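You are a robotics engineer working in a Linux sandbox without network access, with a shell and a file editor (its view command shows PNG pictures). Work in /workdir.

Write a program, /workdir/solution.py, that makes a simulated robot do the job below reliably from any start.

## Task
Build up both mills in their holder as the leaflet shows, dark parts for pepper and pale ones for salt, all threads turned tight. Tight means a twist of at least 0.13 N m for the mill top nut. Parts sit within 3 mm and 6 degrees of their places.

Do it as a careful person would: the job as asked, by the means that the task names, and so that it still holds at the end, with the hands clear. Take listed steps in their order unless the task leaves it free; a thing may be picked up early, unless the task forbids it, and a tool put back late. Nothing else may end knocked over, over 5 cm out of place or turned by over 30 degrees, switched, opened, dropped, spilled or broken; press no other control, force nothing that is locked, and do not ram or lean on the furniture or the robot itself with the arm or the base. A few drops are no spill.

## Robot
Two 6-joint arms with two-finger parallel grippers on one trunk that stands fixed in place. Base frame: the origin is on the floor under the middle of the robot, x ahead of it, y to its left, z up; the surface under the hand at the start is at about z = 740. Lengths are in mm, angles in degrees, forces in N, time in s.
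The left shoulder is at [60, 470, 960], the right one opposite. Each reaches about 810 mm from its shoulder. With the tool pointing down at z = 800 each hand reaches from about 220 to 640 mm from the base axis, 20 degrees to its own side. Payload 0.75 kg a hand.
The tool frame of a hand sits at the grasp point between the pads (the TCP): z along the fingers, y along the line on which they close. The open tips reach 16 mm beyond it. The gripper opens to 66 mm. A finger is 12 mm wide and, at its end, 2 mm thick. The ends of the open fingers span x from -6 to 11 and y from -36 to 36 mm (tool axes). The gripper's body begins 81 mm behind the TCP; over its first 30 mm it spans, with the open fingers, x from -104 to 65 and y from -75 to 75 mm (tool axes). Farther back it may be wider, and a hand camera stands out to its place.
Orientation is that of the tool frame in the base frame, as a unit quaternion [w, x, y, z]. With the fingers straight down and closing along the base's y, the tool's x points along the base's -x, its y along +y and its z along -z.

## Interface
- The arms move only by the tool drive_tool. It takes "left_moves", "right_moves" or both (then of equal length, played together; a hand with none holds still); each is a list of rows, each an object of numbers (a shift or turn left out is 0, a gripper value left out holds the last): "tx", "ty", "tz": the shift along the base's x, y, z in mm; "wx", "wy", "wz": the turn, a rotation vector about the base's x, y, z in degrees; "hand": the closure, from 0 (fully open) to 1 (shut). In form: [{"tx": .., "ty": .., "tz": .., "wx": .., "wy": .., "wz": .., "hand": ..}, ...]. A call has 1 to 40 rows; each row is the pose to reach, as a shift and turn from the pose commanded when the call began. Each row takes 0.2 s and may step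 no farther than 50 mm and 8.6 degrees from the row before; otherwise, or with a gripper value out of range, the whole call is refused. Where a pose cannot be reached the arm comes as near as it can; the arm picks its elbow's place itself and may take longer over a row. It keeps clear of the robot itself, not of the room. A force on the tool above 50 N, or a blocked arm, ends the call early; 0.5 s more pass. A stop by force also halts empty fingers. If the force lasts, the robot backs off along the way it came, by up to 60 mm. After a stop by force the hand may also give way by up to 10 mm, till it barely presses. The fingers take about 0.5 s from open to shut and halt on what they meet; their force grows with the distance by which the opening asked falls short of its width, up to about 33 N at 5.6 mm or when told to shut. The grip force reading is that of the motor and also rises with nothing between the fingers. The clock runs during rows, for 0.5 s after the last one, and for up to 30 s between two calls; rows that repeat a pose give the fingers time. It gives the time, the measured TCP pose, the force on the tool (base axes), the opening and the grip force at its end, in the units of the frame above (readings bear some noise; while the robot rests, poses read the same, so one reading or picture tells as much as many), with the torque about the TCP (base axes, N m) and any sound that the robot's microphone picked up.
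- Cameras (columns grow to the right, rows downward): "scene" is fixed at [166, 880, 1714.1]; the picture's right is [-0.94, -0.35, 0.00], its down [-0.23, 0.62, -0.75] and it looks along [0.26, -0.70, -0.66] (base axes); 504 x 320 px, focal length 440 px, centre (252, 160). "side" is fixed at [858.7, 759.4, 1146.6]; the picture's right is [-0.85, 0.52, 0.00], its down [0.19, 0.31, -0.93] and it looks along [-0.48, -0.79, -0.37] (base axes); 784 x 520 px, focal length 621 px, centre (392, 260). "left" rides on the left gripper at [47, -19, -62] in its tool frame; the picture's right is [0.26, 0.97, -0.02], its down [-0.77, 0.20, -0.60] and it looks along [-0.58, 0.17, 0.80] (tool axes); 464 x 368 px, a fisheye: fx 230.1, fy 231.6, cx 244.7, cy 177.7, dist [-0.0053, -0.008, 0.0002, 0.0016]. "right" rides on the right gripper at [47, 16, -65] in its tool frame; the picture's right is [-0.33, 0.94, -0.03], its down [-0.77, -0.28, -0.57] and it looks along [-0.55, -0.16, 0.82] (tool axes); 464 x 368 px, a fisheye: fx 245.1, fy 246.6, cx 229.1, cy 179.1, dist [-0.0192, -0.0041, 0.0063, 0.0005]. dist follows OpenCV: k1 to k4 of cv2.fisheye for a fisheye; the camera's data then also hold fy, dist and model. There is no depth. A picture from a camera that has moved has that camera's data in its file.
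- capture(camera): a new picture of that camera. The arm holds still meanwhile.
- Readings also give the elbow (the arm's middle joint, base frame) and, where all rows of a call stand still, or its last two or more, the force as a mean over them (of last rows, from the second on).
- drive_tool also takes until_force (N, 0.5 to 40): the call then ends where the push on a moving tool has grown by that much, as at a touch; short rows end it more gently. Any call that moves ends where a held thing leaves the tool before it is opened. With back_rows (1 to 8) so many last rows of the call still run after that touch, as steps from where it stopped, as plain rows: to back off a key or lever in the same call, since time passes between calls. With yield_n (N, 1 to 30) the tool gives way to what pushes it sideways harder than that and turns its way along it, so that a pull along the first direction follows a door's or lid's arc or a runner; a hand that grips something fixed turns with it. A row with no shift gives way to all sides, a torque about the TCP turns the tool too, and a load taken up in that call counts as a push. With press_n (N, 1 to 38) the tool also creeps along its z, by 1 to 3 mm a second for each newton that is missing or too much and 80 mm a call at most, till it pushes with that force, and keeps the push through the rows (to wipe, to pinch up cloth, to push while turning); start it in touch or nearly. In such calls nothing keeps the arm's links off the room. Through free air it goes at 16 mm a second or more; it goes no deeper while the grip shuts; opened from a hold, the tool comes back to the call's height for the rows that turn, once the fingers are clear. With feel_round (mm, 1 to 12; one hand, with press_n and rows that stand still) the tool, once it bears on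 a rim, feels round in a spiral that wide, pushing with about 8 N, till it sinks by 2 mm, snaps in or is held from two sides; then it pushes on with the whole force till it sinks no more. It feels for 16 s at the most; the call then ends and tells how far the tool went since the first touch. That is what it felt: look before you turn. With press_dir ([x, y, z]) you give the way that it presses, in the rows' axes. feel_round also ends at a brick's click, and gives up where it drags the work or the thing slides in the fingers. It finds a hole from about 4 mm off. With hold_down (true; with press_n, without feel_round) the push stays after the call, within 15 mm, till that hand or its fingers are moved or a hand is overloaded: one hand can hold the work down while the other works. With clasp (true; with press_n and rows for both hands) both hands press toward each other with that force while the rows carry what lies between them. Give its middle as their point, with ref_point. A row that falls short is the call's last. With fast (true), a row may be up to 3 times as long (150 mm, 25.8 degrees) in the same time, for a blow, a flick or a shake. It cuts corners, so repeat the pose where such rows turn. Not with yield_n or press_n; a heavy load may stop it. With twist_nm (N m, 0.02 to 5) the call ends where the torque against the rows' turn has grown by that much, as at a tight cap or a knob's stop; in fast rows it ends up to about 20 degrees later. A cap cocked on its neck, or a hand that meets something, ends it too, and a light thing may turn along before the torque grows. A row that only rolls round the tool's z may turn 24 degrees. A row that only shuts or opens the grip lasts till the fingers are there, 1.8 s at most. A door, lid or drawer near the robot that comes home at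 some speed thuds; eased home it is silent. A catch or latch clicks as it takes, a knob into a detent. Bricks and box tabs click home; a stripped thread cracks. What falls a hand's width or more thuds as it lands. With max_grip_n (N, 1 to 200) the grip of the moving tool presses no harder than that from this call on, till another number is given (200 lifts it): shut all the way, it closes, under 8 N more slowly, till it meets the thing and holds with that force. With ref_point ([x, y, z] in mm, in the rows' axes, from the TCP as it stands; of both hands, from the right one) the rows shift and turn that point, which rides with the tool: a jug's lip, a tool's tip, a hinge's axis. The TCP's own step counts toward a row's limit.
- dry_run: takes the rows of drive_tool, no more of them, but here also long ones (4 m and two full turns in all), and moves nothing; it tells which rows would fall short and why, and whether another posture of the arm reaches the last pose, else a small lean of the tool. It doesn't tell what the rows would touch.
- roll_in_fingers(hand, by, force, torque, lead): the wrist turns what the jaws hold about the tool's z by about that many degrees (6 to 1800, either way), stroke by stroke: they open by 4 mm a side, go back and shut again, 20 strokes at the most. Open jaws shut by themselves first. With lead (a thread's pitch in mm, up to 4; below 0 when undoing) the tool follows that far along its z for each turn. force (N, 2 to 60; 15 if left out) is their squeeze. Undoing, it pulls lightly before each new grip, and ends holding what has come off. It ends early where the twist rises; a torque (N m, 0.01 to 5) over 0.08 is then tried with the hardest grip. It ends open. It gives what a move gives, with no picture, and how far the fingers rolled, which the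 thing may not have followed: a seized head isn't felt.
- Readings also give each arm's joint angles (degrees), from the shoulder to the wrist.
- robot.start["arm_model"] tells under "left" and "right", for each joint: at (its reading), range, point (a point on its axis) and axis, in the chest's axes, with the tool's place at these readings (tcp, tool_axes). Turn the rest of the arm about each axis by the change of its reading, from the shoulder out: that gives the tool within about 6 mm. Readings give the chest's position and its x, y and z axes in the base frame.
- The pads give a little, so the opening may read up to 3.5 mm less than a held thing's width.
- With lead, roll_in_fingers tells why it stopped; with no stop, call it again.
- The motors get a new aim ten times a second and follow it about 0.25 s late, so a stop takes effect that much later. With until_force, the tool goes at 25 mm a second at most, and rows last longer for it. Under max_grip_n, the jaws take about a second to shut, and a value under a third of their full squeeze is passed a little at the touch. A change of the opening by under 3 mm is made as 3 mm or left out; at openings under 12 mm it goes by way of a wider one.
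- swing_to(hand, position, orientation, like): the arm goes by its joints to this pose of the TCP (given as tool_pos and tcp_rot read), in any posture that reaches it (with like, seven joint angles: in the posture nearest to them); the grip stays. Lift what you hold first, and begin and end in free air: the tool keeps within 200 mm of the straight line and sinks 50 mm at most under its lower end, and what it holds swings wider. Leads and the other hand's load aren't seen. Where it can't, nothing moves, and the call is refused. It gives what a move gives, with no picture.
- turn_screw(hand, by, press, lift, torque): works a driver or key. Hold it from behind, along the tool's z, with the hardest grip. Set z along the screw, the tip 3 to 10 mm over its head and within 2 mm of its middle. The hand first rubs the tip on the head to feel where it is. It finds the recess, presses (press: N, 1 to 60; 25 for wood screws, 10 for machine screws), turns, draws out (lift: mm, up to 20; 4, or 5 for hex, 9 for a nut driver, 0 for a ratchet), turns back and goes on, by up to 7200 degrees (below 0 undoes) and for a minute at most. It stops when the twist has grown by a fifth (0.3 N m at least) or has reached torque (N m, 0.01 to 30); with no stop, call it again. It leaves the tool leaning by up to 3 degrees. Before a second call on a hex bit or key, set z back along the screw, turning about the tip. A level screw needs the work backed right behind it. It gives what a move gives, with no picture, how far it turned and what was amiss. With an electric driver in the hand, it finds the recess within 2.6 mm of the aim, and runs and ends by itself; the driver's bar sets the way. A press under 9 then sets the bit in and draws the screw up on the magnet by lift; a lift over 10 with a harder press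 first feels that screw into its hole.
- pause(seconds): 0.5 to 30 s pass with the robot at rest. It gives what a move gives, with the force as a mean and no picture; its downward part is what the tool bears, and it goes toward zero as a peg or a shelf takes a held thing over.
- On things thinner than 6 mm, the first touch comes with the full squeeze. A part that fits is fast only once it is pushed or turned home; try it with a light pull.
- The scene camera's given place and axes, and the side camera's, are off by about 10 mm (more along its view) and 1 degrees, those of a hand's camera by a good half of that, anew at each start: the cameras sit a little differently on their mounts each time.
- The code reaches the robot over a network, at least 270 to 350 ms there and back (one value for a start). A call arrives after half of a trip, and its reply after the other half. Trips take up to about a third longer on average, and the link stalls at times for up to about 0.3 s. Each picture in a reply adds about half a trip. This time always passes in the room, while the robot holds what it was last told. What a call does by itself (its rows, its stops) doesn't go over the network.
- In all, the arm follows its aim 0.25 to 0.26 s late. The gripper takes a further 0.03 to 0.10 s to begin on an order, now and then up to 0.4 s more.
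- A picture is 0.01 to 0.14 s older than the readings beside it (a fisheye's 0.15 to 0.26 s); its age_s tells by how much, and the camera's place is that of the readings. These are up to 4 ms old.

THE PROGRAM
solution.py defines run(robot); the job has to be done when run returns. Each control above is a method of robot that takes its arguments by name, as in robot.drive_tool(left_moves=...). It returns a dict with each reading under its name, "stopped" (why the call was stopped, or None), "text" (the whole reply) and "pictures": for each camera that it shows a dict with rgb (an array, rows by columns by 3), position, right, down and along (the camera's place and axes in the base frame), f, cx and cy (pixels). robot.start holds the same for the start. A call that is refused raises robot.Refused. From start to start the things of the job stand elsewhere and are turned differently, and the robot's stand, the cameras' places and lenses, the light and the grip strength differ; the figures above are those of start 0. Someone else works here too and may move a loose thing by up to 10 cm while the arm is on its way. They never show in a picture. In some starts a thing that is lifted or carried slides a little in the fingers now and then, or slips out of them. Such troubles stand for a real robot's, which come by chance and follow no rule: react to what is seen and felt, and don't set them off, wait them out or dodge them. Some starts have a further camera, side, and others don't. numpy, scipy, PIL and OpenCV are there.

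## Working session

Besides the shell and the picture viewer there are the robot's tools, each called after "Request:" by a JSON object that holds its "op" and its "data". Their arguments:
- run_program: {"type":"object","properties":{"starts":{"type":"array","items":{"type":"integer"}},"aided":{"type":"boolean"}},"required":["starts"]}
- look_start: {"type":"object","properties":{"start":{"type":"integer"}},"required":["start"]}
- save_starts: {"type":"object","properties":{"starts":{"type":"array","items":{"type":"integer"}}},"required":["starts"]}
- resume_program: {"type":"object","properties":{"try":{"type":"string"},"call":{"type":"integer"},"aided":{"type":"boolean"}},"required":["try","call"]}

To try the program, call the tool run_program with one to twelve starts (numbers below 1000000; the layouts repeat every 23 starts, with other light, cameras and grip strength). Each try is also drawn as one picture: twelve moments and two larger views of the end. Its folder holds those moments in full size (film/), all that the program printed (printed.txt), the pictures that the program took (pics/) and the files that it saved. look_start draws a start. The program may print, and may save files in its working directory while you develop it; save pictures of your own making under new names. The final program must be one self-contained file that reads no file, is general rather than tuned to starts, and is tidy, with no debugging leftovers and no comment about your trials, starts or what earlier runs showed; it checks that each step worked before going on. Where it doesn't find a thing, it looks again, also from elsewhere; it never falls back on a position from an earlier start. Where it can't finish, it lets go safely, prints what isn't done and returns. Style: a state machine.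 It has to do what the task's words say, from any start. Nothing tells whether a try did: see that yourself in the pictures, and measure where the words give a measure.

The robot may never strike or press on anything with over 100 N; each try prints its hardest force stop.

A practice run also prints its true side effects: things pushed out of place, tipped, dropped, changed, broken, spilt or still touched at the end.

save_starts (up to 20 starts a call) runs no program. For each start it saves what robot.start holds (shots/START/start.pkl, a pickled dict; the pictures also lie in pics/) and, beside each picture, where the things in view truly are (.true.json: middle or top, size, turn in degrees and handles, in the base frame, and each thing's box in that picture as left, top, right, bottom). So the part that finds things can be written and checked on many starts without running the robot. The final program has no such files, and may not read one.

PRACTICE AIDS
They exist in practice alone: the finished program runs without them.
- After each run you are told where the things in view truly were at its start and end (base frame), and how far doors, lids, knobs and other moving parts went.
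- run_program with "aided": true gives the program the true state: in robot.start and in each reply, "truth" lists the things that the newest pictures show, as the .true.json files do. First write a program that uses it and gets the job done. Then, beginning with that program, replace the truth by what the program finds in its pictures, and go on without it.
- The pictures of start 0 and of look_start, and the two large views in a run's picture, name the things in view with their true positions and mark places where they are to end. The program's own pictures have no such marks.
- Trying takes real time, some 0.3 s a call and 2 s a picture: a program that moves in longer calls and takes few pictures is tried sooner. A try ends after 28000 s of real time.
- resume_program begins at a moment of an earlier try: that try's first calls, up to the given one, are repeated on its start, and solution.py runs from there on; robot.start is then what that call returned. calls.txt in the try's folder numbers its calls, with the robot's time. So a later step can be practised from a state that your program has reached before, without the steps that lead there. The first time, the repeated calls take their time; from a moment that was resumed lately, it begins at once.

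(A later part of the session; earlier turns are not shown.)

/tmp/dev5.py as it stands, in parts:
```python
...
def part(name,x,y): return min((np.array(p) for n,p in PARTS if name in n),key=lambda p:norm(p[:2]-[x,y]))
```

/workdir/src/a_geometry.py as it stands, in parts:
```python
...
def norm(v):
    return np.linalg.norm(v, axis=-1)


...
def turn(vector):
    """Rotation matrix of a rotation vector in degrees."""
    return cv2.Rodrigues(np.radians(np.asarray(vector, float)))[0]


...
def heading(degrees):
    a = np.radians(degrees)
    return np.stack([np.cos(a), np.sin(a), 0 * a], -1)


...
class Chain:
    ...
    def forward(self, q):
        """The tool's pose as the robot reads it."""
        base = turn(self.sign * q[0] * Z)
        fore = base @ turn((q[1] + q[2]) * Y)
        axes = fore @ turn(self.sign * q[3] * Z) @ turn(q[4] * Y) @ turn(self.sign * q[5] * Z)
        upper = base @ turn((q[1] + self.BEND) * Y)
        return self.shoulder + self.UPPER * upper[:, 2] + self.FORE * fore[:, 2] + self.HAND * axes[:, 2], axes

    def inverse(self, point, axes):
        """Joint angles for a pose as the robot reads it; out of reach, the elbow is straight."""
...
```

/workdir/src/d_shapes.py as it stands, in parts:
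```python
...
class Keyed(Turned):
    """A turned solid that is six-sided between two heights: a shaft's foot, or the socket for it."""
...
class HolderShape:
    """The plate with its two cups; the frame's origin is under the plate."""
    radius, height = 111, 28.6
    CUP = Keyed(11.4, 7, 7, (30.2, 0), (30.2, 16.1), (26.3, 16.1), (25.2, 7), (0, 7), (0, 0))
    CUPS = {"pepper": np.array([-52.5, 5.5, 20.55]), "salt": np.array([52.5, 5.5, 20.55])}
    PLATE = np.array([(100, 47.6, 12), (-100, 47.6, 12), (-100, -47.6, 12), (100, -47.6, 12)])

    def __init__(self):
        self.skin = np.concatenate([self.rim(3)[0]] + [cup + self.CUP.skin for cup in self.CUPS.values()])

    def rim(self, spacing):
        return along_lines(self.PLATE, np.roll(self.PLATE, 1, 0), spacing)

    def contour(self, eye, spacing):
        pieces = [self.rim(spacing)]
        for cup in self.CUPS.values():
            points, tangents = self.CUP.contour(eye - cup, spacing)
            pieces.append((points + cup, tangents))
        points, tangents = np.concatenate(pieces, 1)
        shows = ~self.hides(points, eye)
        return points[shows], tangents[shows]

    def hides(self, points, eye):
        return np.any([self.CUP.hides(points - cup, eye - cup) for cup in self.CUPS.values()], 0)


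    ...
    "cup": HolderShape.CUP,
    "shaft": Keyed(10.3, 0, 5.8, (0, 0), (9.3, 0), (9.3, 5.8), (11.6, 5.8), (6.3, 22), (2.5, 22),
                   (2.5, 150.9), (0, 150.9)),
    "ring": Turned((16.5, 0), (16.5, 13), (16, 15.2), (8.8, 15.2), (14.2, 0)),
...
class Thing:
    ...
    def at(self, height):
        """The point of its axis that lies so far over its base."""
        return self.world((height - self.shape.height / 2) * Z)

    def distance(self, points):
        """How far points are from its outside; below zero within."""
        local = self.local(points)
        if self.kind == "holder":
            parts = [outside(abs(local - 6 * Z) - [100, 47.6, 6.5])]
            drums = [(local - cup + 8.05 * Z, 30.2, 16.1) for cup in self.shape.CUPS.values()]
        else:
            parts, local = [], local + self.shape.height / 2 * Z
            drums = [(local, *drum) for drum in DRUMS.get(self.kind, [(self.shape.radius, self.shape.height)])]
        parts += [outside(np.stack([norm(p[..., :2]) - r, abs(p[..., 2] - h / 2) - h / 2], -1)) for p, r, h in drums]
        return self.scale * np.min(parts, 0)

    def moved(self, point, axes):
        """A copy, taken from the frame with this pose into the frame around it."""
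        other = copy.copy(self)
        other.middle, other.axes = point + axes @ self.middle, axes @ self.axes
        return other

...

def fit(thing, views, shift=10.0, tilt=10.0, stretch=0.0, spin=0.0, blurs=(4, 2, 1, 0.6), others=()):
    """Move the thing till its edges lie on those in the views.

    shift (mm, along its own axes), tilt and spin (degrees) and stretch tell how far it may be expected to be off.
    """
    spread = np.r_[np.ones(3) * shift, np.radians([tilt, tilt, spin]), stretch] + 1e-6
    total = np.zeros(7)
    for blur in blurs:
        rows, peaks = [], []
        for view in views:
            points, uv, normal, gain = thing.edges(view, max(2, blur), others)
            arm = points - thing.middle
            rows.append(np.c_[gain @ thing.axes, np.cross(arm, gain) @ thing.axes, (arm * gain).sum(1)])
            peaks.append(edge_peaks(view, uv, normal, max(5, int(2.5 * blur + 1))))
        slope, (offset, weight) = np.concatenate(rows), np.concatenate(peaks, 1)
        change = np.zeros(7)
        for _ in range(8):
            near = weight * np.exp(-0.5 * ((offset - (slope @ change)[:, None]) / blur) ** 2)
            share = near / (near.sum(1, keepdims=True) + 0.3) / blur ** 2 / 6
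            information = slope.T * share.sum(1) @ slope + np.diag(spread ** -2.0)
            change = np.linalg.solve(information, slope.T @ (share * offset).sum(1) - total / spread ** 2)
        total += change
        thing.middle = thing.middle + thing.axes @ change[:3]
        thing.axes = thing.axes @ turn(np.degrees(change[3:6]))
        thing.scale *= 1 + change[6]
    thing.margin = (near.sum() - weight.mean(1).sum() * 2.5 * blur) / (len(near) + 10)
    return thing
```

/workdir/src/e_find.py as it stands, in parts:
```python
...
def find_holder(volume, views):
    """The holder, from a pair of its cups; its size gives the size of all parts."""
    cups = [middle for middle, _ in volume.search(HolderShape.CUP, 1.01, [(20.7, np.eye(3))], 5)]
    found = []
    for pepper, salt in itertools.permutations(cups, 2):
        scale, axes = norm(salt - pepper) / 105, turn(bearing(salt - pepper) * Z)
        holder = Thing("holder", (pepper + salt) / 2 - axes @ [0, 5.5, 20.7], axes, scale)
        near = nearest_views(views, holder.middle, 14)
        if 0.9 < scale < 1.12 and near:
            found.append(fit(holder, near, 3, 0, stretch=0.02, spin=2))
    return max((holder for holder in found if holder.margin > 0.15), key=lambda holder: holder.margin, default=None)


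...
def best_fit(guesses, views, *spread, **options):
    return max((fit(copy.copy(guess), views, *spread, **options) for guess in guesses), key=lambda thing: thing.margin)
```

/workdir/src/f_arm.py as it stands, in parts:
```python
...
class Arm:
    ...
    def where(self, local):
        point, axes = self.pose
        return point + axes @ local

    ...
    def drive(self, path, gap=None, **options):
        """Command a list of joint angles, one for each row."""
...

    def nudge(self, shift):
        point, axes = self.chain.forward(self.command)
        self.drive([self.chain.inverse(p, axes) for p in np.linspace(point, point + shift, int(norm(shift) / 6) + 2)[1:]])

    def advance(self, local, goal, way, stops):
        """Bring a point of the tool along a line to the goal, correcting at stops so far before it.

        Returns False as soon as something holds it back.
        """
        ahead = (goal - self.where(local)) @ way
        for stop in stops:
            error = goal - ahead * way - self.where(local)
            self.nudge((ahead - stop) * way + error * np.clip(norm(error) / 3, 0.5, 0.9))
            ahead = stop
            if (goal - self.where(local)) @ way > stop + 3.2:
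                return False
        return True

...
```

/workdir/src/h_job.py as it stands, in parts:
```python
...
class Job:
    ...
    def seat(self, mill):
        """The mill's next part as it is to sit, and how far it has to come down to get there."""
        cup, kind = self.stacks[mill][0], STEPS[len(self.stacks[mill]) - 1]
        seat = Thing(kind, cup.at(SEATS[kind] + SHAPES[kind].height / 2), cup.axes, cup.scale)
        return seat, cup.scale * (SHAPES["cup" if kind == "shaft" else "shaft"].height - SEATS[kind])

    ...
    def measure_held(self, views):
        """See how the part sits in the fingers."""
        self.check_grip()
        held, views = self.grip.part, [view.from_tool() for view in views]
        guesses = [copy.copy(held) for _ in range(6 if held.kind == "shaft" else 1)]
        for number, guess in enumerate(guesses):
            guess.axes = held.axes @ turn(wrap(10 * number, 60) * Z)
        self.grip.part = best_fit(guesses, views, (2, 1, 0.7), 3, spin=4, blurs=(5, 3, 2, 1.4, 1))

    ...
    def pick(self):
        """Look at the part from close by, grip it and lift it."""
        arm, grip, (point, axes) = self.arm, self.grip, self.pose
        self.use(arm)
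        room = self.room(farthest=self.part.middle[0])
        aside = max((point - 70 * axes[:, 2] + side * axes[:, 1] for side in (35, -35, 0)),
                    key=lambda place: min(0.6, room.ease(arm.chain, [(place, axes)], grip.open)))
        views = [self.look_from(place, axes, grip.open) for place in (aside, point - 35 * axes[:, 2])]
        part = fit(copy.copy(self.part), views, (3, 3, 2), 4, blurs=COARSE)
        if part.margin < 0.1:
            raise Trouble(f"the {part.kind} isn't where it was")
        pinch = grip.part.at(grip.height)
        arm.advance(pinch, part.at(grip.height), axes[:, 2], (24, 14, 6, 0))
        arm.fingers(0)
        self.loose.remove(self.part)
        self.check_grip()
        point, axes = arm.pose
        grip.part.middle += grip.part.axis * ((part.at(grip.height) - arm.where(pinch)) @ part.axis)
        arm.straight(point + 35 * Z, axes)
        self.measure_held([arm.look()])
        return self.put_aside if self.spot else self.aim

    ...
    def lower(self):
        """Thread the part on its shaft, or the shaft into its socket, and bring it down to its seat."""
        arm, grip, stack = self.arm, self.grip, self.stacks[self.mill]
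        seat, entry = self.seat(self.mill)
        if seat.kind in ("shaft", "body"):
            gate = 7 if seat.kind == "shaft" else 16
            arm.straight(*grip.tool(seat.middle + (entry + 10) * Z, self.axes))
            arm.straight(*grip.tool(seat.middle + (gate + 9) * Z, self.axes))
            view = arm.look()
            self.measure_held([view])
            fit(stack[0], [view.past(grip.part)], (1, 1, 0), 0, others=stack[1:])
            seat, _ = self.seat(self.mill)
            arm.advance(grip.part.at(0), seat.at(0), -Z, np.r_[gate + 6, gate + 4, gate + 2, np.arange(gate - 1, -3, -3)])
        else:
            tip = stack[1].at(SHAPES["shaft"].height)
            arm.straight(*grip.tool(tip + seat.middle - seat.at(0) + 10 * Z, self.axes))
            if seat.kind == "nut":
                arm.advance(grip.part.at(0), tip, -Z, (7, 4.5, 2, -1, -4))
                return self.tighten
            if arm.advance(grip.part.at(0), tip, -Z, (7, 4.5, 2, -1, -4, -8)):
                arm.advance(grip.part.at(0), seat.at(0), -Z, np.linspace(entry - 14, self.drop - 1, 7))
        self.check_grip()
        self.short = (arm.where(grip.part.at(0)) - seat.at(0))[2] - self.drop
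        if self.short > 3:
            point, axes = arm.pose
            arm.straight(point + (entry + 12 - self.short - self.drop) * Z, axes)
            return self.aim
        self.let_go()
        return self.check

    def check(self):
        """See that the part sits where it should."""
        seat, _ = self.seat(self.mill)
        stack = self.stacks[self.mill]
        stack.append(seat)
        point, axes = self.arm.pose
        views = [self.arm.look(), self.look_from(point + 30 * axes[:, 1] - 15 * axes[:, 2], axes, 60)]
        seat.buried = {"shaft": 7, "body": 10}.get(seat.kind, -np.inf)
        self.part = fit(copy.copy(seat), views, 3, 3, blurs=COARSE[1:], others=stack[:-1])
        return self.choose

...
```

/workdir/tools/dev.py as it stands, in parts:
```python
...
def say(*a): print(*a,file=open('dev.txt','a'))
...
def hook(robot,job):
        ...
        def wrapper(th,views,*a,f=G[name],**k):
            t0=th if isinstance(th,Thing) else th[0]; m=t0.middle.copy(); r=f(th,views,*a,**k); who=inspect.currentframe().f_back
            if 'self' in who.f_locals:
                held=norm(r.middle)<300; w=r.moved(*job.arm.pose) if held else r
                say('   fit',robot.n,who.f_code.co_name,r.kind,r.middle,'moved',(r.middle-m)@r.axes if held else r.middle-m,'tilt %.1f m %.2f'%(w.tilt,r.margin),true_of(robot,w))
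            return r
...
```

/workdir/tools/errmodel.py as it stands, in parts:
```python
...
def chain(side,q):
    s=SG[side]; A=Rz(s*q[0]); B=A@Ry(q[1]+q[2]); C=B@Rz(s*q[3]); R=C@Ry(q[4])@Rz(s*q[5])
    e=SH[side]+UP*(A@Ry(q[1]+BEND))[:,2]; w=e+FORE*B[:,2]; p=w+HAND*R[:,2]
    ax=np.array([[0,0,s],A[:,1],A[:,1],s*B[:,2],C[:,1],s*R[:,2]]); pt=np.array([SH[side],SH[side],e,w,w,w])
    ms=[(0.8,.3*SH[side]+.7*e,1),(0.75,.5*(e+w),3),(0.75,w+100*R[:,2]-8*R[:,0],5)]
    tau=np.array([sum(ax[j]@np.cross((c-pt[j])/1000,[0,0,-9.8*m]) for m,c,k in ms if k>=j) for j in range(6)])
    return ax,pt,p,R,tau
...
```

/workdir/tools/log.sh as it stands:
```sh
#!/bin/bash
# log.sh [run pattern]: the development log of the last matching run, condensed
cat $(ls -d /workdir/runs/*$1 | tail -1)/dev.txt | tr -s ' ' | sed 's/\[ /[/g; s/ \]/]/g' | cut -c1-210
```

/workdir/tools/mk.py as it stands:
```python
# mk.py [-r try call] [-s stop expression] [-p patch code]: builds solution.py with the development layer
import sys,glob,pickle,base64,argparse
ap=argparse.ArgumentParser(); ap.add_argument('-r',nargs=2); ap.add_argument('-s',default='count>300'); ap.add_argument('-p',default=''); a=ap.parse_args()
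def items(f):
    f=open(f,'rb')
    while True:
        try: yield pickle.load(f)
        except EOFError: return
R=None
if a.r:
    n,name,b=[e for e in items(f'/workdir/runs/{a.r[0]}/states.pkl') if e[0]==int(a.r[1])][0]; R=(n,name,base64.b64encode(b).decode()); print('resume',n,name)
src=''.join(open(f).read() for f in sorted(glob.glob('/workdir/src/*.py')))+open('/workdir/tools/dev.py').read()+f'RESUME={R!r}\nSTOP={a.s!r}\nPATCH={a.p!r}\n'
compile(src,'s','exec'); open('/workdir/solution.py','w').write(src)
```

View /workdir/view/a.png

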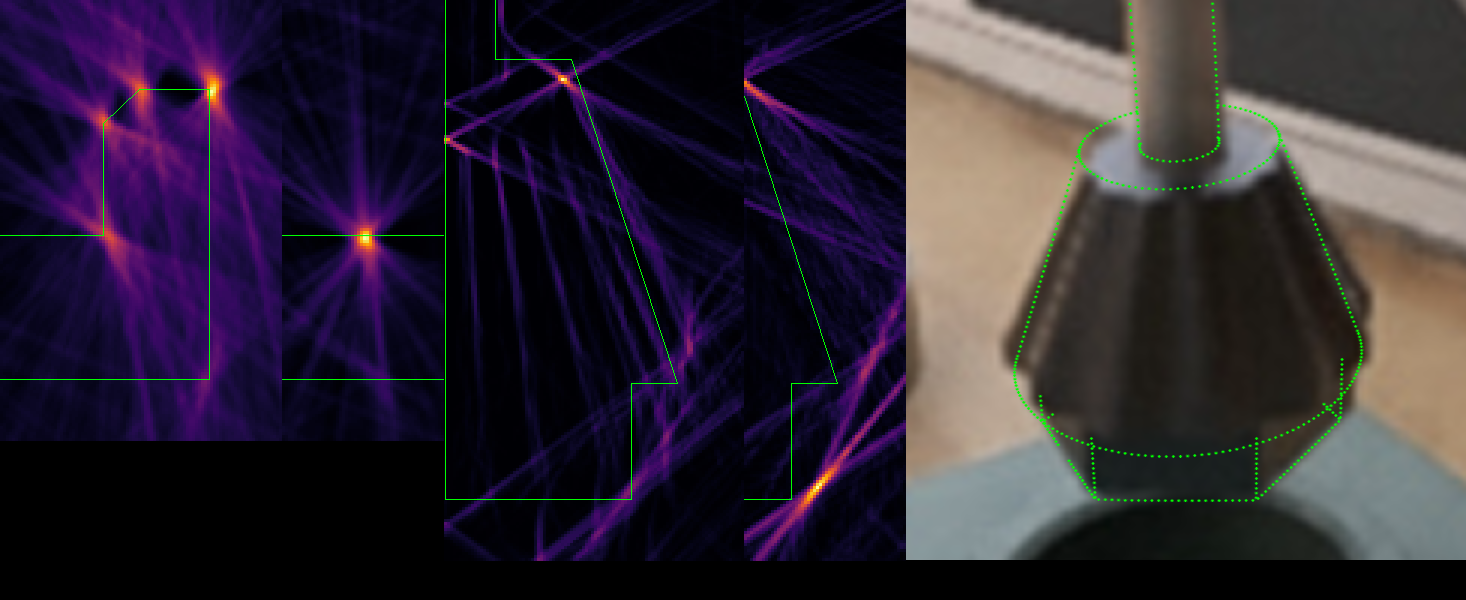

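```bash
cd /workdir && python3 - <<'E'
s=open('src/d_shapes.py').read()
s=s.replace("CUP = Keyed(11.4, 7, 7, (30.2, 0), (30.2, 16.1), (26.3, 16.1), (25.2, 7), (0, 7), (0, 0))","CUP = Keyed(11.1, 7.1, 7.1, (30.5, 0), (30.5, 14.5), (26.9, 14.5), (25.1, 12.9), (25.1, 7.1), (0, 7.1), (0, 0))")
s=s.replace("52.5, 5.5, 20.55","52.3, 5.5, 21.35").replace("(local - cup + 8.05 * Z, 30.2, 16.1)","(local - cup + 7.25 * Z, 30.5, 14.5)")
s=s.replace('''Keyed(10.3, 0, 5.8, (0, 0), (9.3, 0), (9.3, 5.8), (11.6, 5.8), (6.3, 22), (2.5, 22),
                   (2.5, 150.9), (0, 150.9))''','''Keyed(10.5, 0, 6.8, (0, 0), (9.3, 0), (9.3, 6.8), (12.2, 6.8), (5.8, 20.6), (2.6, 20.6),
                   (2.6, 150.9), (0, 150.9))''')
s=s.replace("blurs=(4, 2, 1, 0.6), others=()):","blurs=(4, 2, 1, 0.6), others=(), pivot=None):")
s=s.replace('''how far it may be expected to be off.
''','''how far it may be off;
    pivot is the height on its axis that it tilts about.
''')
s=s.replace('''    total = np.zeros(7)
''','''    total = np.zeros(7)
    pivot = thing.shape.height / 2 if pivot is None else pivot
''').replace("arm = points - thing.middle","arm = points - thing.at(pivot)")
s=s.replace('''        thing.middle = thing.middle + thing.axes @ change[:3]
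        thing.axes = thing.axes @ turn(np.degrees(change[3:6]))
''','''        place = thing.at(pivot) + thing.axes @ change[:3]
        thing.axes = thing.axes @ turn(np.degrees(change[3:6]))
        thing.middle = thing.middle + place - thing.at(pivot)
''')
open('src/d_shapes.py','w').write(s)
s=open('src/e_find.py').read()
s=s.replace("[(20.7, np.eye(3))]","[(21.5, np.eye(3))]").replace("[0, 5.5, 20.7]","[0, 5.5, 21.5]").replace("/ 105,","/ 104.6,")
open('src/e_find.py','w').write(s)
s=open('src/h_job.py').read()
s=s.replace("held, views = self.grip.part, [","held, views = self.gripped, [")
s=s.replace("best_fit(guesses, views, (2, 1, 0.7), 3, spin=4, blurs=(5, 3, 2, 1.4, 1))","best_fit(guesses, views, (0.6, 0.6, 1), 1, spin=4, blurs=(5, 3, 2, 1.4, 1),\n                                  pivot=self.grip.height)")
s=s.replace('''        grip.part.middle += grip.part.axis * ((part.at(grip.height) - arm.where(pinch)) @ part.axis)
''','''        self.gripped = grip.part.moved((part.at(grip.height) - arm.where(pinch)) @ axes * [1, 0, 1], np.eye(3))
''')
s=s.replace('''np.arange(gate - 1, -3, -3)])
''','''np.arange(gate - 1, -3, -3)])
            self.feel_in(seat)
''')
s=s.replace('''    def check(self):''','''    def feel_in(self, seat):
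        """Slide the part's base round in a widening spiral, bearing lightly, till it sinks into its seat."""
        arm, base = self.arm, self.grip.part.at(0)
        turns = np.sqrt(np.arange(121) / 120)
        spiral = 3 * turns[:, None] * heading(6 * 360 * turns)
        blocked = (arm.where(base) - seat.at(0))[2]
        for first in range(0, 120, 10):
            height = (arm.where(base) - seat.at(0))[2]
            say('     feel', arm.where(base) - seat.at(0), arm.reply[arm.side + '_contact_force'])
            if height < max(2, blocked - 1.5):
                break
            arm.nudge(*(spiral[first + 1:first + 11] - spiral[first]))
        if height > 1:
            arm.advance(base, np.r_[arm.where(base)[:2], seat.at(0)[2]], -Z, np.arange(height - 3, -4, -3))

    def check(self):''')
open('src/h_job.py','w').write(s)
s=open('src/f_arm.py').read()
a=s.index("    def nudge"); b=s.index("    def advance")
s=s[:a]+'''    def nudge(self, *shifts):
        """Shift the command, a row for each shift."""
        point, axes = self.chain.forward(self.command)
        self.drive([self.chain.inverse(point + shift, axes) for shift in shifts])

'''+s[b:]
s=s.replace('''            self.nudge((ahead - stop) * way + error * np.clip(norm(error) / 3, 0.5, 0.9))
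''','''            shift = (ahead - stop) * way + error * np.clip(norm(error) / 3, 0.5, 0.9)
            self.nudge(*np.linspace(0, shift, int(norm(shift) / 6) + 2)[1:])
''')
open('src/f_arm.py','w').write(s)
s=open('tools/dev.py').read()
s=s.replace("r.kind,r.middle,'moved',(r.middle-m)@r.axes if held else r.middle-m","r.kind,r.at(job.grip.height) if held else r.middle,'moved',r.at(job.grip.height)-job.gripped.at(job.grip.height) if held else r.middle-m")
open('tools/dev.py','w').write(s)
E
python3 tools/mk.py -s 'count>13' -r 019_start5 82 -p 'job.take_holder(job.holder)'
```

```text
resume 82 choose
```

Request:
{"op": "resume_program", "data": {"try": "019_start5", "call": 82, "aided": true}}

```text
start 5: the program ran to its end; ended at 230 s after 48 calls; force stops 0; side effects: mills shaft salt is still touched; picture: runs/020_start5/film.png
truly, at the start (base frame, mm): mill holder middle [512.0, -58.0, 746.0], turned -82.0 degrees; pepper grinder shaft middle [612.0, -284.0, 818.0], turned 159.0 degrees; pepper grinder ring middle [415.0, -412.0, 747.0], turned 97.0 degrees; mill spring middle [448.0, 342.0, 745.0], turned -91.0 degrees; pepper mill body middle [561.0, 306.0, 792.0], turned -24.0 degrees; shaft guide middle [434.0, 165.0, 748.0], turned -140.0 degrees; pepper mill head middle [552.0, -393.0, 757.0], turned 127.0 degrees; salt grinder shaft middle [622.0, 142.0, 818.0], turned -30.0 degrees; salt grinder ring middle [620.0, -202.0, 739.0], turned -46.0 degrees; mill spring middle [524.0, -289.0, 753.0], turned -73.0 degrees; salt mill body middle [504.0, -240.0, 792.0], turned 28.0 degrees; shaft guide middle [635.0, 259.0, 748.0], turned -159.0 degrees; salt mill head middle [561.0, 173.0, 757.0], turned 160.0 degrees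; mill top nut middle [564.0, 237.0, 749.0], turned -170.0 degrees; mill top nut middle [434.0, -246.0, 749.0], turned 71.0 degrees; parts board middle [542.0, 208.0, 742.0], turned -88.0 degrees
truly, at the end (base frame, mm): mill holder middle [351.0, -8.0, 746.0], turned -47.0 degrees; pepper grinder shaft middle [318.0, 35.0, 825.0], turned -166.0 degrees; pepper grinder ring middle [415.0, -412.0, 747.0], turned 97.0 degrees; mill spring middle [448.0, 342.0, 745.0], turned -91.0 degrees; pepper mill body middle [561.0, 307.0, 792.0], turned -24.0 degrees; shaft guide middle [433.0, 165.0, 748.0], turned -140.0 degrees; pepper mill head middle [552.0, -393.0, 757.0], turned 127.0 degrees; salt grinder shaft middle [621.0, 143.0, 845.0], turned -29.0 degrees; salt grinder ring middle [620.0, -202.0, 739.0], turned -46.0 degrees; mill spring middle [524.0, -289.0, 753.0], turned -73.0 degrees; salt mill body middle [504.0, -240.0, 792.0], turned 28.0 degrees; shaft guide middle [635.0, 259.0, 748.0], turned -159.0 degrees; salt mill head middle [561.0, 173.0, 757.0], turned 160.0 degrees; mill top nut middle [564.0, 237.0, 749.0], turned -170.0 degrees; mill top nut middle [434.0, -246.0, 749.0], turned 71.0 degrees; parts board middle [542.0, 209.0, 742.0], turned -88.0 degrees
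crash , 0])))
                           ~~~~~~~~~~~~~~~^^^^^^^^^^^^^^^^^^^^^^^^^^^^^^^^^^^^^^^^^^^^^^^^^^^^^^^^^^^^^^^^^^^^^^
  File "solution.py", line 1208, in way_to_put
    raise Trouble(f"the {seat.kind} can't be put down as it is held")
<run_path>.Trouble: the shaft can't be put down as it is held
```

```bash
cd /workdir && tools/log.sh | head -70
```

```text
82 0s choose 0
82 0s pick 0 right pepper shaft pepper [607.7 -288.2 817.1] pitch 48 h 42 
 fit 87 pick shaft [607.3 -287.2 818.] moved [-0.4 1.1 0.9] tilt 0.7 m 0.36 true-fit [4.7 3.2 0.] tilt 0 dyaw -21
 adv 91 True (-8.7 -17.0 16.5) (-5.0 -9.6 9.5) (-2.7 -4.3 3.2) (0.1 -0.3 0.5)
 fit 94 measure_held shaft [3.2 0.5 11.6] moved [-0.1 0.5 -0.1] tilt 0.6 m 0.32 true-fit [4.3 3.8 -0.3] tilt 0 dyaw -0
94 15s aim 0 gap 4.9
 fit 99 measure_held shaft [3.2 0.5 11.7] moved [-0.2 0.5 -0.] tilt 0.4 m 0.36 true-fit [4.4 1.2 -0.6] tilt 1 dyaw -1
 fit 99 measure_mill cup [312.3 31. 754.3] moved [-1. 0.3 -0.2] tilt 0.0 m 0.41 
99 26s lower 0
 fit 102 measure_held shaft [3.2 0.5 11.7] moved [-0.2 0.5 -0.1] tilt 0.7 m 0.35 true-fit [3.4 1.3 -0.4] tilt 1 dyaw -0
 fit 102 lower cup [312.2 31. 754.3] moved [-0.1 -0. -0.] tilt 0.0 m 0.48 
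 adv 108 False (-0.2 -1.5 12.9) (-0.4 0.1 11.4) (-0.1 0.6 10.0) (-0.4 0.5 6.5) (-0.2 0.7 5.0) (0.7 2.1 5.0)
 feel [0.7 2.1 5.] [-5.7, -7.9, 10.1]
 feel [1.4 3. 4.9] [-3.8, -5.7, 9.6]
 feel [1.8 3.7 5.] [-0.8, -3.7, 6.7]
 feel [1.6 2.4 0.9] [-5.0, -4.8, 4.3]
113 46s check 0
 fit 116 check shaft [313.8 32.9 825.3] moved [1.5 1.9 -0.3] tilt 1.5 m 0.43 true-fit [4.2 2.1 -0.3] tilt 0 dyaw 0
116 48s choose 1
116 48s pick 1 left salt shaft salt [619.1 138.7 817.9] pitch 42 h 42 
 fit 123 pick shaft [620. 138.7 818.8] moved [0.9 -0.1 0.8] tilt 0.5 m 0.40 true-fit [2. 3.3 -0.8] tilt 0 dyaw 30
 adv 127 True (-16.3 0.6 17.6) (-10.1 0.2 10.6) (-3.8 -0.4 4.7) (0.6 -0.2 0.6)
 fit 130 measure_held shaft [4. 0.4 11.8] moved [0.1 0.4 -0.2] tilt 1.4 m 0.32 true-fit [1.5 2.6 -0.9] tilt 1 dyaw 2
130 65s aim 1 gap 4.4
Traceback (most recent call last):
 File "solution.py", line 1383, in run
 state=job.step(state) if hasattr(job,'step') else state()
 ~~~~~^^
 File "solution.py", line 1234, in aim
 self.axes, self.drop = self.way_to_put(seat, entry, spins(Z, 60 if keyed else 15, bearing(seat.axes[:, 0])))
 ~~~~~~~~~~~~~~~^^^^^^^^^^^^^^^^^^^^^^^^^^^^^^^^^^^^^^^^^^^^^^^^^^^^^^^^^^^^^^^^^^^^^^
 File "solution.py", line 1208, in way_to_put
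 raise Trouble(f"the {seat.kind} can't be put down as it is held")
<run_path>.Trouble: the shaft can't be put down as it is held
```

```bash
cd /workdir; ls; wc -l src/*.py tools/*; cat src/a_geometry.py src/b_view.py src/c_calibrate.py
```

```text
data
pics
runs
shots
solution.py
src
start0
tools
view
   128 src/a_geometry.py
   108 src/b_view.py
    75 src/c_calibrate.py
   247 src/d_shapes.py
   152 src/e_find.py
    99 src/f_arm.py
   186 src/g_plan.py
   315 src/h_job.py
     7 src/i_run.py
     3 tools/build.sh
    69 tools/cal2.py
    84 tools/cal3.py
    10 tools/common.py
    33 tools/design.py
    67 tools/dev.py
    29 tools/devstate.py
    25 tools/err2.py
    39 tools/errmodel.py
   100 tools/exp_base.py
     9 tools/exp_run.py
    19 tools/fake.py
    23 tools/geo.py
    24 tools/klt.py
    61 tools/lib.py
     3 tools/log.sh
    13 tools/mk.py
    14 tools/mont.py
    11 tools/pl2.py
    13 tools/plot.py
    14 tools/prep.py
    14 tools/prof.py
    32 tools/prof2.py
     3 tools/py
    53 tools/rp.py
    78 tools/sfm.py
    10 tools/t_find.py
    17 tools/t_plan.py
     8 tools/tags.py
  2195 total
import copy
import itertools

import cv2
import numpy as np
from scipy.spatial.transform import Rotation

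X, Y, Z = np.eye(3)
STEPS = ("shaft", "ring", "spring", "body", "guide", "head", "nut")
SHADED = ("shaft", "ring", "body", "head")
MILLS = ("pepper", "salt")
TABLE = 740.0  # nominal height; the true one is measured


# ---------------------------------------------------------------- geometry

def norm(v):
    return np.linalg.norm(v, axis=-1)


def unit(v):
    return v / (norm(v)[..., None] + 1e-12)


def turn(vector):
    """Rotation matrix of a rotation vector in degrees."""
    return cv2.Rodrigues(np.radians(np.asarray(vector, float)))[0]


def turn_vector(matrix):
    return np.degrees(Rotation.from_matrix(matrix).as_rotvec())


def angle(a, b):
    return np.degrees(np.arccos(np.clip(unit(a) @ unit(b), -1, 1)))


def turn_onto(a, b):
    """The smallest rotation that takes direction a to direction b."""
    axis = np.cross(a, b)
    return turn(angle(a, b) * (unit(axis) if norm(axis) > 1e-8 else X))


def wrap(degrees, period=360):
    return (degrees + period / 2) % period - period / 2


def bearing(v):
    return np.degrees(np.arctan2(v[..., 1], v[..., 0]))


def heading(degrees):
    a = np.radians(degrees)
    return np.stack([np.cos(a), np.sin(a), 0 * a], -1)


def attitude(azimuth, pitch, roll=0):
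    """Tool axes: fingers down, then pitched toward the azimuth, then rolled."""
    return turn(azimuth * Z) @ turn((180 - pitch) * Y) @ turn(roll * Z)


def sample(image, uv):
    """Bilinear lookup of an array of pixel positions, however it is shaped."""
    flat = np.ascontiguousarray(uv, np.float32).reshape(-1, 2)
    rows = np.pad(flat, ((0, 256 - len(flat) % 256), (0, 0))).reshape(-1, 256, 2)
    out = cv2.remap(image, rows, None, cv2.INTER_LINEAR)
    return out.reshape((-1,) + image.shape[2:])[:len(flat)].reshape(uv.shape[:-1] + image.shape[2:])


# -------------------------------------------------------------- kinematics

class Chain:
    """One arm's six joints, with the errors of their readings and of the camera's mount."""
    UPPER, FORE, HAND, BEND = 305.85, 300.0, 200.0, 11.225
    LOW = np.array([-170, -100, 20, -168, 14, -168])
    HIGH = np.array([170, 66, 172, 168, 120, 168])

    def __init__(self, side):
        self.side = side
        self.sign = 1 if side == "right" else -1
        self.shoulder = np.array([60, -470 * self.sign, 960.0])
        self.errors = np.zeros(15)

    def forward(self, q):
        """The tool's pose as the robot reads it."""
        base = turn(self.sign * q[0] * Z)
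        fore = base @ turn((q[1] + q[2]) * Y)
        axes = fore @ turn(self.sign * q[3] * Z) @ turn(q[4] * Y) @ turn(self.sign * q[5] * Z)
        upper = base @ turn((q[1] + self.BEND) * Y)
        return self.shoulder + self.UPPER * upper[:, 2] + self.FORE * fore[:, 2] + self.HAND * axes[:, 2], axes

    def inverse(self, point, axes):
        """Joint angles for a pose as the robot reads it; out of reach, the elbow is straight."""
        wrist = point - self.HAND * axes[:, 2] - self.shoulder
        elbow = np.arccos(min(1, (wrist @ wrist - self.UPPER ** 2 - self.FORE ** 2) / (2 * self.UPPER * self.FORE)))
        lean = (np.arctan2(norm(wrist[:2]), wrist[2])
                - np.arctan2(self.FORE * np.sin(elbow), self.UPPER + self.FORE * np.cos(elbow)))
        q1, q2 = np.degrees(lean) - self.BEND, np.degrees(elbow) + self.BEND
        m = (turn(bearing(wrist) * Z) @ turn((q1 + q2) * Y)).T @ axes
        return np.array([self.sign * bearing(wrist), q1, q2, self.sign * bearing(m[:, 2]),
                         angle(m[2], Z), self.sign * bearing(m[2] * [-1, 1, 1])])

    def pose(self, q):
        """Where the tool truly is at these readings."""
        point, axes = self.forward(q + self.errors[:6])
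        return point + self.errors[6:9], axes

    def solve(self, point, axes):
        """The readings at which the tool truly has this pose."""
        return self.inverse(point - self.errors[6:9], axes) - self.errors[:6]

    def slack(self, q):
        """Degrees left to the nearest joint limit or singular posture."""
        return min((q - self.LOW).min(), (self.HIGH - q).min())

    def within_reach(self, point, axes, reach=598):
        """Joint angles for a pose, drawn in toward the shoulder if the arm is too short for it."""
        wrist = point - self.HAND * axes[:, 2] - self.shoulder
        spare = np.sqrt(max(reach ** 2 - wrist[2] ** 2, 1e4)) - norm(wrist[:2])
        return self.solve(point + min(spare, 0) * heading(bearing(wrist)), axes)

    def between(self, start, end, step, degrees):
        """Joint angles from start (left out) to end, with the tool's steps kept this small."""
        poses = [self.forward(q) for q in np.linspace(start, end, 7)]
        need = max(max(norm(a[0] - b[0]) / step, norm(turn_vector(a[1] @ b[1].T)) / degrees)
                   for a, b in zip(poses, poses[1:]))
        count = int(max(6 * need, abs(end - start).max() / 12)) + 1
        return list(np.linspace(start, end, count + 1)[1:])


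# ---------------------------------------------------------------- pictures

# Corners of a finger in the tool frame: x, inner and outer y (from the pad), z.
FINGER = np.array([(-1, 0, 5, 15.5), (7, 0, 5, 15.5), (24, 8, 18, -42), (-21, 5, 24, -50),
                   (29, 8, 26, -48), (31, 6, 19, -58), (23, 3, 21, -80), (-14, 5, 20, -80)])


class View:
    """A fisheye picture, with its camera's pose."""

    def __init__(self, picture, chain, mount, gap):
        self.rgb = np.asarray(picture["rgb"], np.uint8)
        self.focal = np.array([picture["f"], picture["fy"]])
        self.middle = np.array([picture["cx"], picture["cy"]]) - 0.5
        self.lens = np.r_[np.asarray(picture["dist"])[::-1], 1]
        self.chain, self.mount, self.gap = chain, mount, gap
        axes = camera_axes(picture) @ mount[1].T
        self.q = chain.inverse(picture["position"] - axes @ mount[0], axes)
        self.place()
        self.clear = self.clear_pixels()
        self.wood = np.zeros(3)
        self.wood = self.wood_colour()
        dx, dy = (cv2.Scharr(self.tones(), -1, i, 1 - i, scale=1 / 32) for i in (1, 0))
        self.tensor = np.stack([(dx * dx).mean(2), (dx * dy).mean(2), (dy * dy).mean(2)], -1)

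    def tones(self):
        return cv2.GaussianBlur(np.sqrt(self.rgb + np.float32(20)) * 20, (0, 0), 0.6)

    def place(self):
        """Take up the arm's present calibration."""
        self.tool, self.tool_axes = self.chain.pose(self.q)
        self.eye = self.tool + self.tool_axes @ (self.mount[0] + self.chain.errors[12:])
        self.axes = self.tool_axes @ turn(self.chain.errors[9:12]) @ self.mount[1]

    def from_tool(self):
        """The same view, placed in the tool frame."""
        view = copy.copy(self)
        view.eye, view.axes = (self.eye - self.tool) @ self.tool_axes, self.tool_axes.T @ self.axes
        return view

    def past(self, held):
        """The same view, without the pixels of a part (in the tool frame) that the hand holds."""
        view = copy.copy(self)
        outline = cv2.convexHull(self.from_tool().project(held.world(held.shape.skin * 1.1)).astype(np.int32))
        view.clear = cv2.fillPoly(self.clear.copy(), [outline], 0)
        return view

    def project(self, points):
        local = (points - self.eye) @ self.axes
        off = np.hypot(local[..., 0], local[..., 1]) + 1e-9
        theta = np.minimum(np.arctan2(off, local[..., 2]), 1.6)
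        return self.middle + self.focal * local[..., :2] * (theta * np.polyval(self.lens, theta ** 2) / off)[..., None]

    def clear_pixels(self):
        """Mask of the pixels that the lens covers and the fingers don't."""
        mask = np.zeros(self.rgb.shape[:2], np.uint8)
        cv2.circle(mask, tuple(self.middle.round().astype(int)), int(self.focal[0] * 1.01), 1, -1)
        for side, piece in itertools.product((-1, 1), (FINGER[:4], FINGER[2:])):
            corners = np.array([(x, side * (self.gap / 2 + y), z) for x, *faces, z in piece for y in faces])
            local = (self.tool + corners @ self.tool_axes.T - self.eye) @ self.axes
            toward = turn_onto(Z, unit(unit(local).mean(0)))
            flat = local @ toward
            hull = cv2.convexHull((flat[:, :2] / np.maximum(flat[:, 2:], 0.1)).astype(np.float32), returnPoints=False)
            ring = local[hull[:, 0]]
            outline = np.linspace(ring, np.roll(ring, -1, 0), 8, axis=1).reshape(-1, 3)
            cv2.fillPoly(mask, [self.project(self.eye + outline @ self.axes.T).round().astype(np.int32)], 0)
        return cv2.erode(mask, np.ones((7, 7)), borderValue=0)

    def colours(self, uv):
        """Lightness, warmth and greenness at these pixels, each against the table's wood."""
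        r, g, b = np.moveaxis(np.log(sample(cv2.blur(self.rgb, (2, 2)), uv + 0.5) + np.float32(12)), -1, 0)
        return np.stack([(r + g + b) / 3, r - b, g - (r + b) / 2], -1) - self.wood

    def wood_colour(self):
        points = floor_grid(TABLE, 10)[2:52, 6:-8]
        points = points[self.sees(points)]
        if len(points) < 20:
            return np.array([5.2, 0.4, 0])
        seen = self.colours(self.project(points))
        seen = seen[seen[:, 0] >= np.percentile(seen[:, 0], 80) - 0.4]
        return np.median(seen[seen[:, 1] >= np.percentile(seen[:, 1], 90) - 0.15], 0)

    def sees(self, points):
        return sample(self.clear, self.project(points)) > 0

    def edge_strength(self, uv, normal):
        """Contrast across the normal, less the contrast along the edge."""
        xx, xy, yy = np.moveaxis(sample(self.tensor, uv), -1, 0)
        nx, ny = normal[..., 0], normal[..., 1]
        across = np.maximum(xx * nx * nx + 2 * xy * nx * ny + yy * ny * ny, 0)
        return np.sqrt(across), np.sqrt(np.maximum(xx + yy - across, 0))


def camera_axes(picture):
    u, _, v = np.linalg.svd(np.array([picture["right"], picture["down"], picture["along"]], float).T)
    return u @ v


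def read_pose(reply, side):
    w, x, y, z = reply[side + "_tcp_rot"]
    return np.array(reply[side + "_tool_pos"], float), Rotation.from_quat([x, y, z, w]).as_matrix()


def read_mount(reply, picture, side):
    point, axes = read_pose(reply, side)
    return (picture["position"] - point) @ axes, axes.T @ camera_axes(picture)


# -------------------------------------------------------- self-calibration

def floor_grid(height, pitch):
    """Points over the work area at one height, rows along x and columns along y."""
    x, y = np.arange(180, 860, pitch), np.arange(-660, 600, pitch)
    return np.stack(np.broadcast_arrays(x[:, None], y, height), -1)


def table_features(view, table):
    """Features of the picture laid flat on the table: places, rays in the camera's axes, descriptors."""
    points = floor_grid(table, 1.25)
    uv = view.project(points)
    mask = sample(view.clear, uv) * (norm(points - view.eye) < 2 * (view.eye[2] - table)).astype(np.float32)
    grey = sample(np.log(view.rgb @ np.float32([0.2, 0.35, 0.45]) + 10), uv)
    grey -= cv2.GaussianBlur(grey * mask, (0, 0), 10) / (cv2.GaussianBlur(mask, (0, 0), 10) + 1e-4)
    grey = np.uint8(np.clip(128 + 33 * np.arcsinh(grey / 0.03) * mask, 0, 255))
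    sift = cv2.SIFT_create(1200, contrastThreshold=0.02, edgeThreshold=8, enable_precise_upscale=True)
    found = sift.detect(grey, cv2.erode(np.uint8(mask), np.ones((9, 9))))
    found, descriptors = sift.compute(grey, [cv2.KeyPoint(*k.pt, k.size, 0, 0, k.octave)
                                             for k in {k.pt: k for k in found}.values() if k.size < 10])
    if len(found) < 2:
        return None
    places = points[0, 0] + 1.25 * np.array([(k.pt[1], k.pt[0], 0) for k in found])
    return places, unit(places - view.eye) @ view.axes, descriptors


def match_features(features):
    pairs, rays = [], []
    for (i, a), (j, b) in itertools.combinations([f for f in enumerate(features) if f[1]], 2):
        distance = (a[2] ** 2).sum(1)[:, None] + (b[2] ** 2).sum(1) - 2 * a[2] @ b[2].T
        best, (first, second) = distance.argmin(1), np.partition(distance, 1, axis=1)[:, :2].T
        good = ((first < 0.5 * second) & (first < 5e4) & (distance.argmin(0)[best] == np.arange(len(best)))
                & (norm(a[0] - b[0][best]) < 130))
        if good.sum() >= 8:
            pairs += [(i, j)] * good.sum()
            rays.append(np.stack([a[1][good], b[1][best[good]]], 1))
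    return np.array(pairs), np.concatenate(rays or [np.zeros((0, 2, 3))])


def calibrate(chains, views, table):
    """Find the joints' and cameras' errors and the table's height from points seen in several views.

    Returns the height and how many matches agree with the result.
    """
    pairs, rays = match_features([table_features(view, table) for view in views])
    if len(pairs) < 200:
        return table, 0
    spread = np.r_[np.tile([1, 1, 1, 2, 2, 3, 6, 6, 6, 0.5, 0.5, 0.5, 6, 6, 6], 2), 1e4]

    def misfit(x):
        """For each match, in pixels: how far its rays miss each other, and the table."""
        chains[0].errors, chains[1].errors = x[:15], x[15:30]
        for view in views:
            view.place()
        eyes = np.array([view.eye for view in views])[pairs]
        a, b = np.einsum("nkij,nkj->kni", np.array([view.axes for view in views])[pairs], rays)
        base = eyes[:, 1] - eyes[:, 0]
        miss = (np.cross(a, b) * base).sum(1) / np.hypot(norm(np.cross(a, base)), norm(np.cross(b, base)))
        landed = eyes[:, 0] + a * ((x[30] - eyes[:, 0, 2]) / a[:, 2])[:, None]
        rise = (unit(landed - eyes[:, 1]) * unit(np.cross(np.cross(b, base), b))).sum(1)
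        return 240 * np.stack([miss, 0.7 * rise])

    x = np.r_[chains[0].errors, chains[1].errors, table]
    for scale in (30, 12, 5, 2, 1, 0.6, 0.5):
        now = misfit(x)
        slope = np.stack([(misfit(x + step) - now) * 100 for step in np.eye(31) / 100], -1)
        flat, change = slope.reshape(-1, 31), np.zeros(31)
        for _ in range(8):
            weight = np.cumprod(1 / (1 + ((now + slope @ change) / (2 * scale)) ** 2) ** 2, 0).ravel() / scale ** 2 / 10
            change = -np.linalg.solve(flat.T * weight @ flat + np.diag(spread ** -2.0),
                                      flat.T @ (weight * now.ravel()) + x / spread ** 2)
        x = x + change
    return x[30], int((abs(misfit(x)) < 1).all(0).sum())
```

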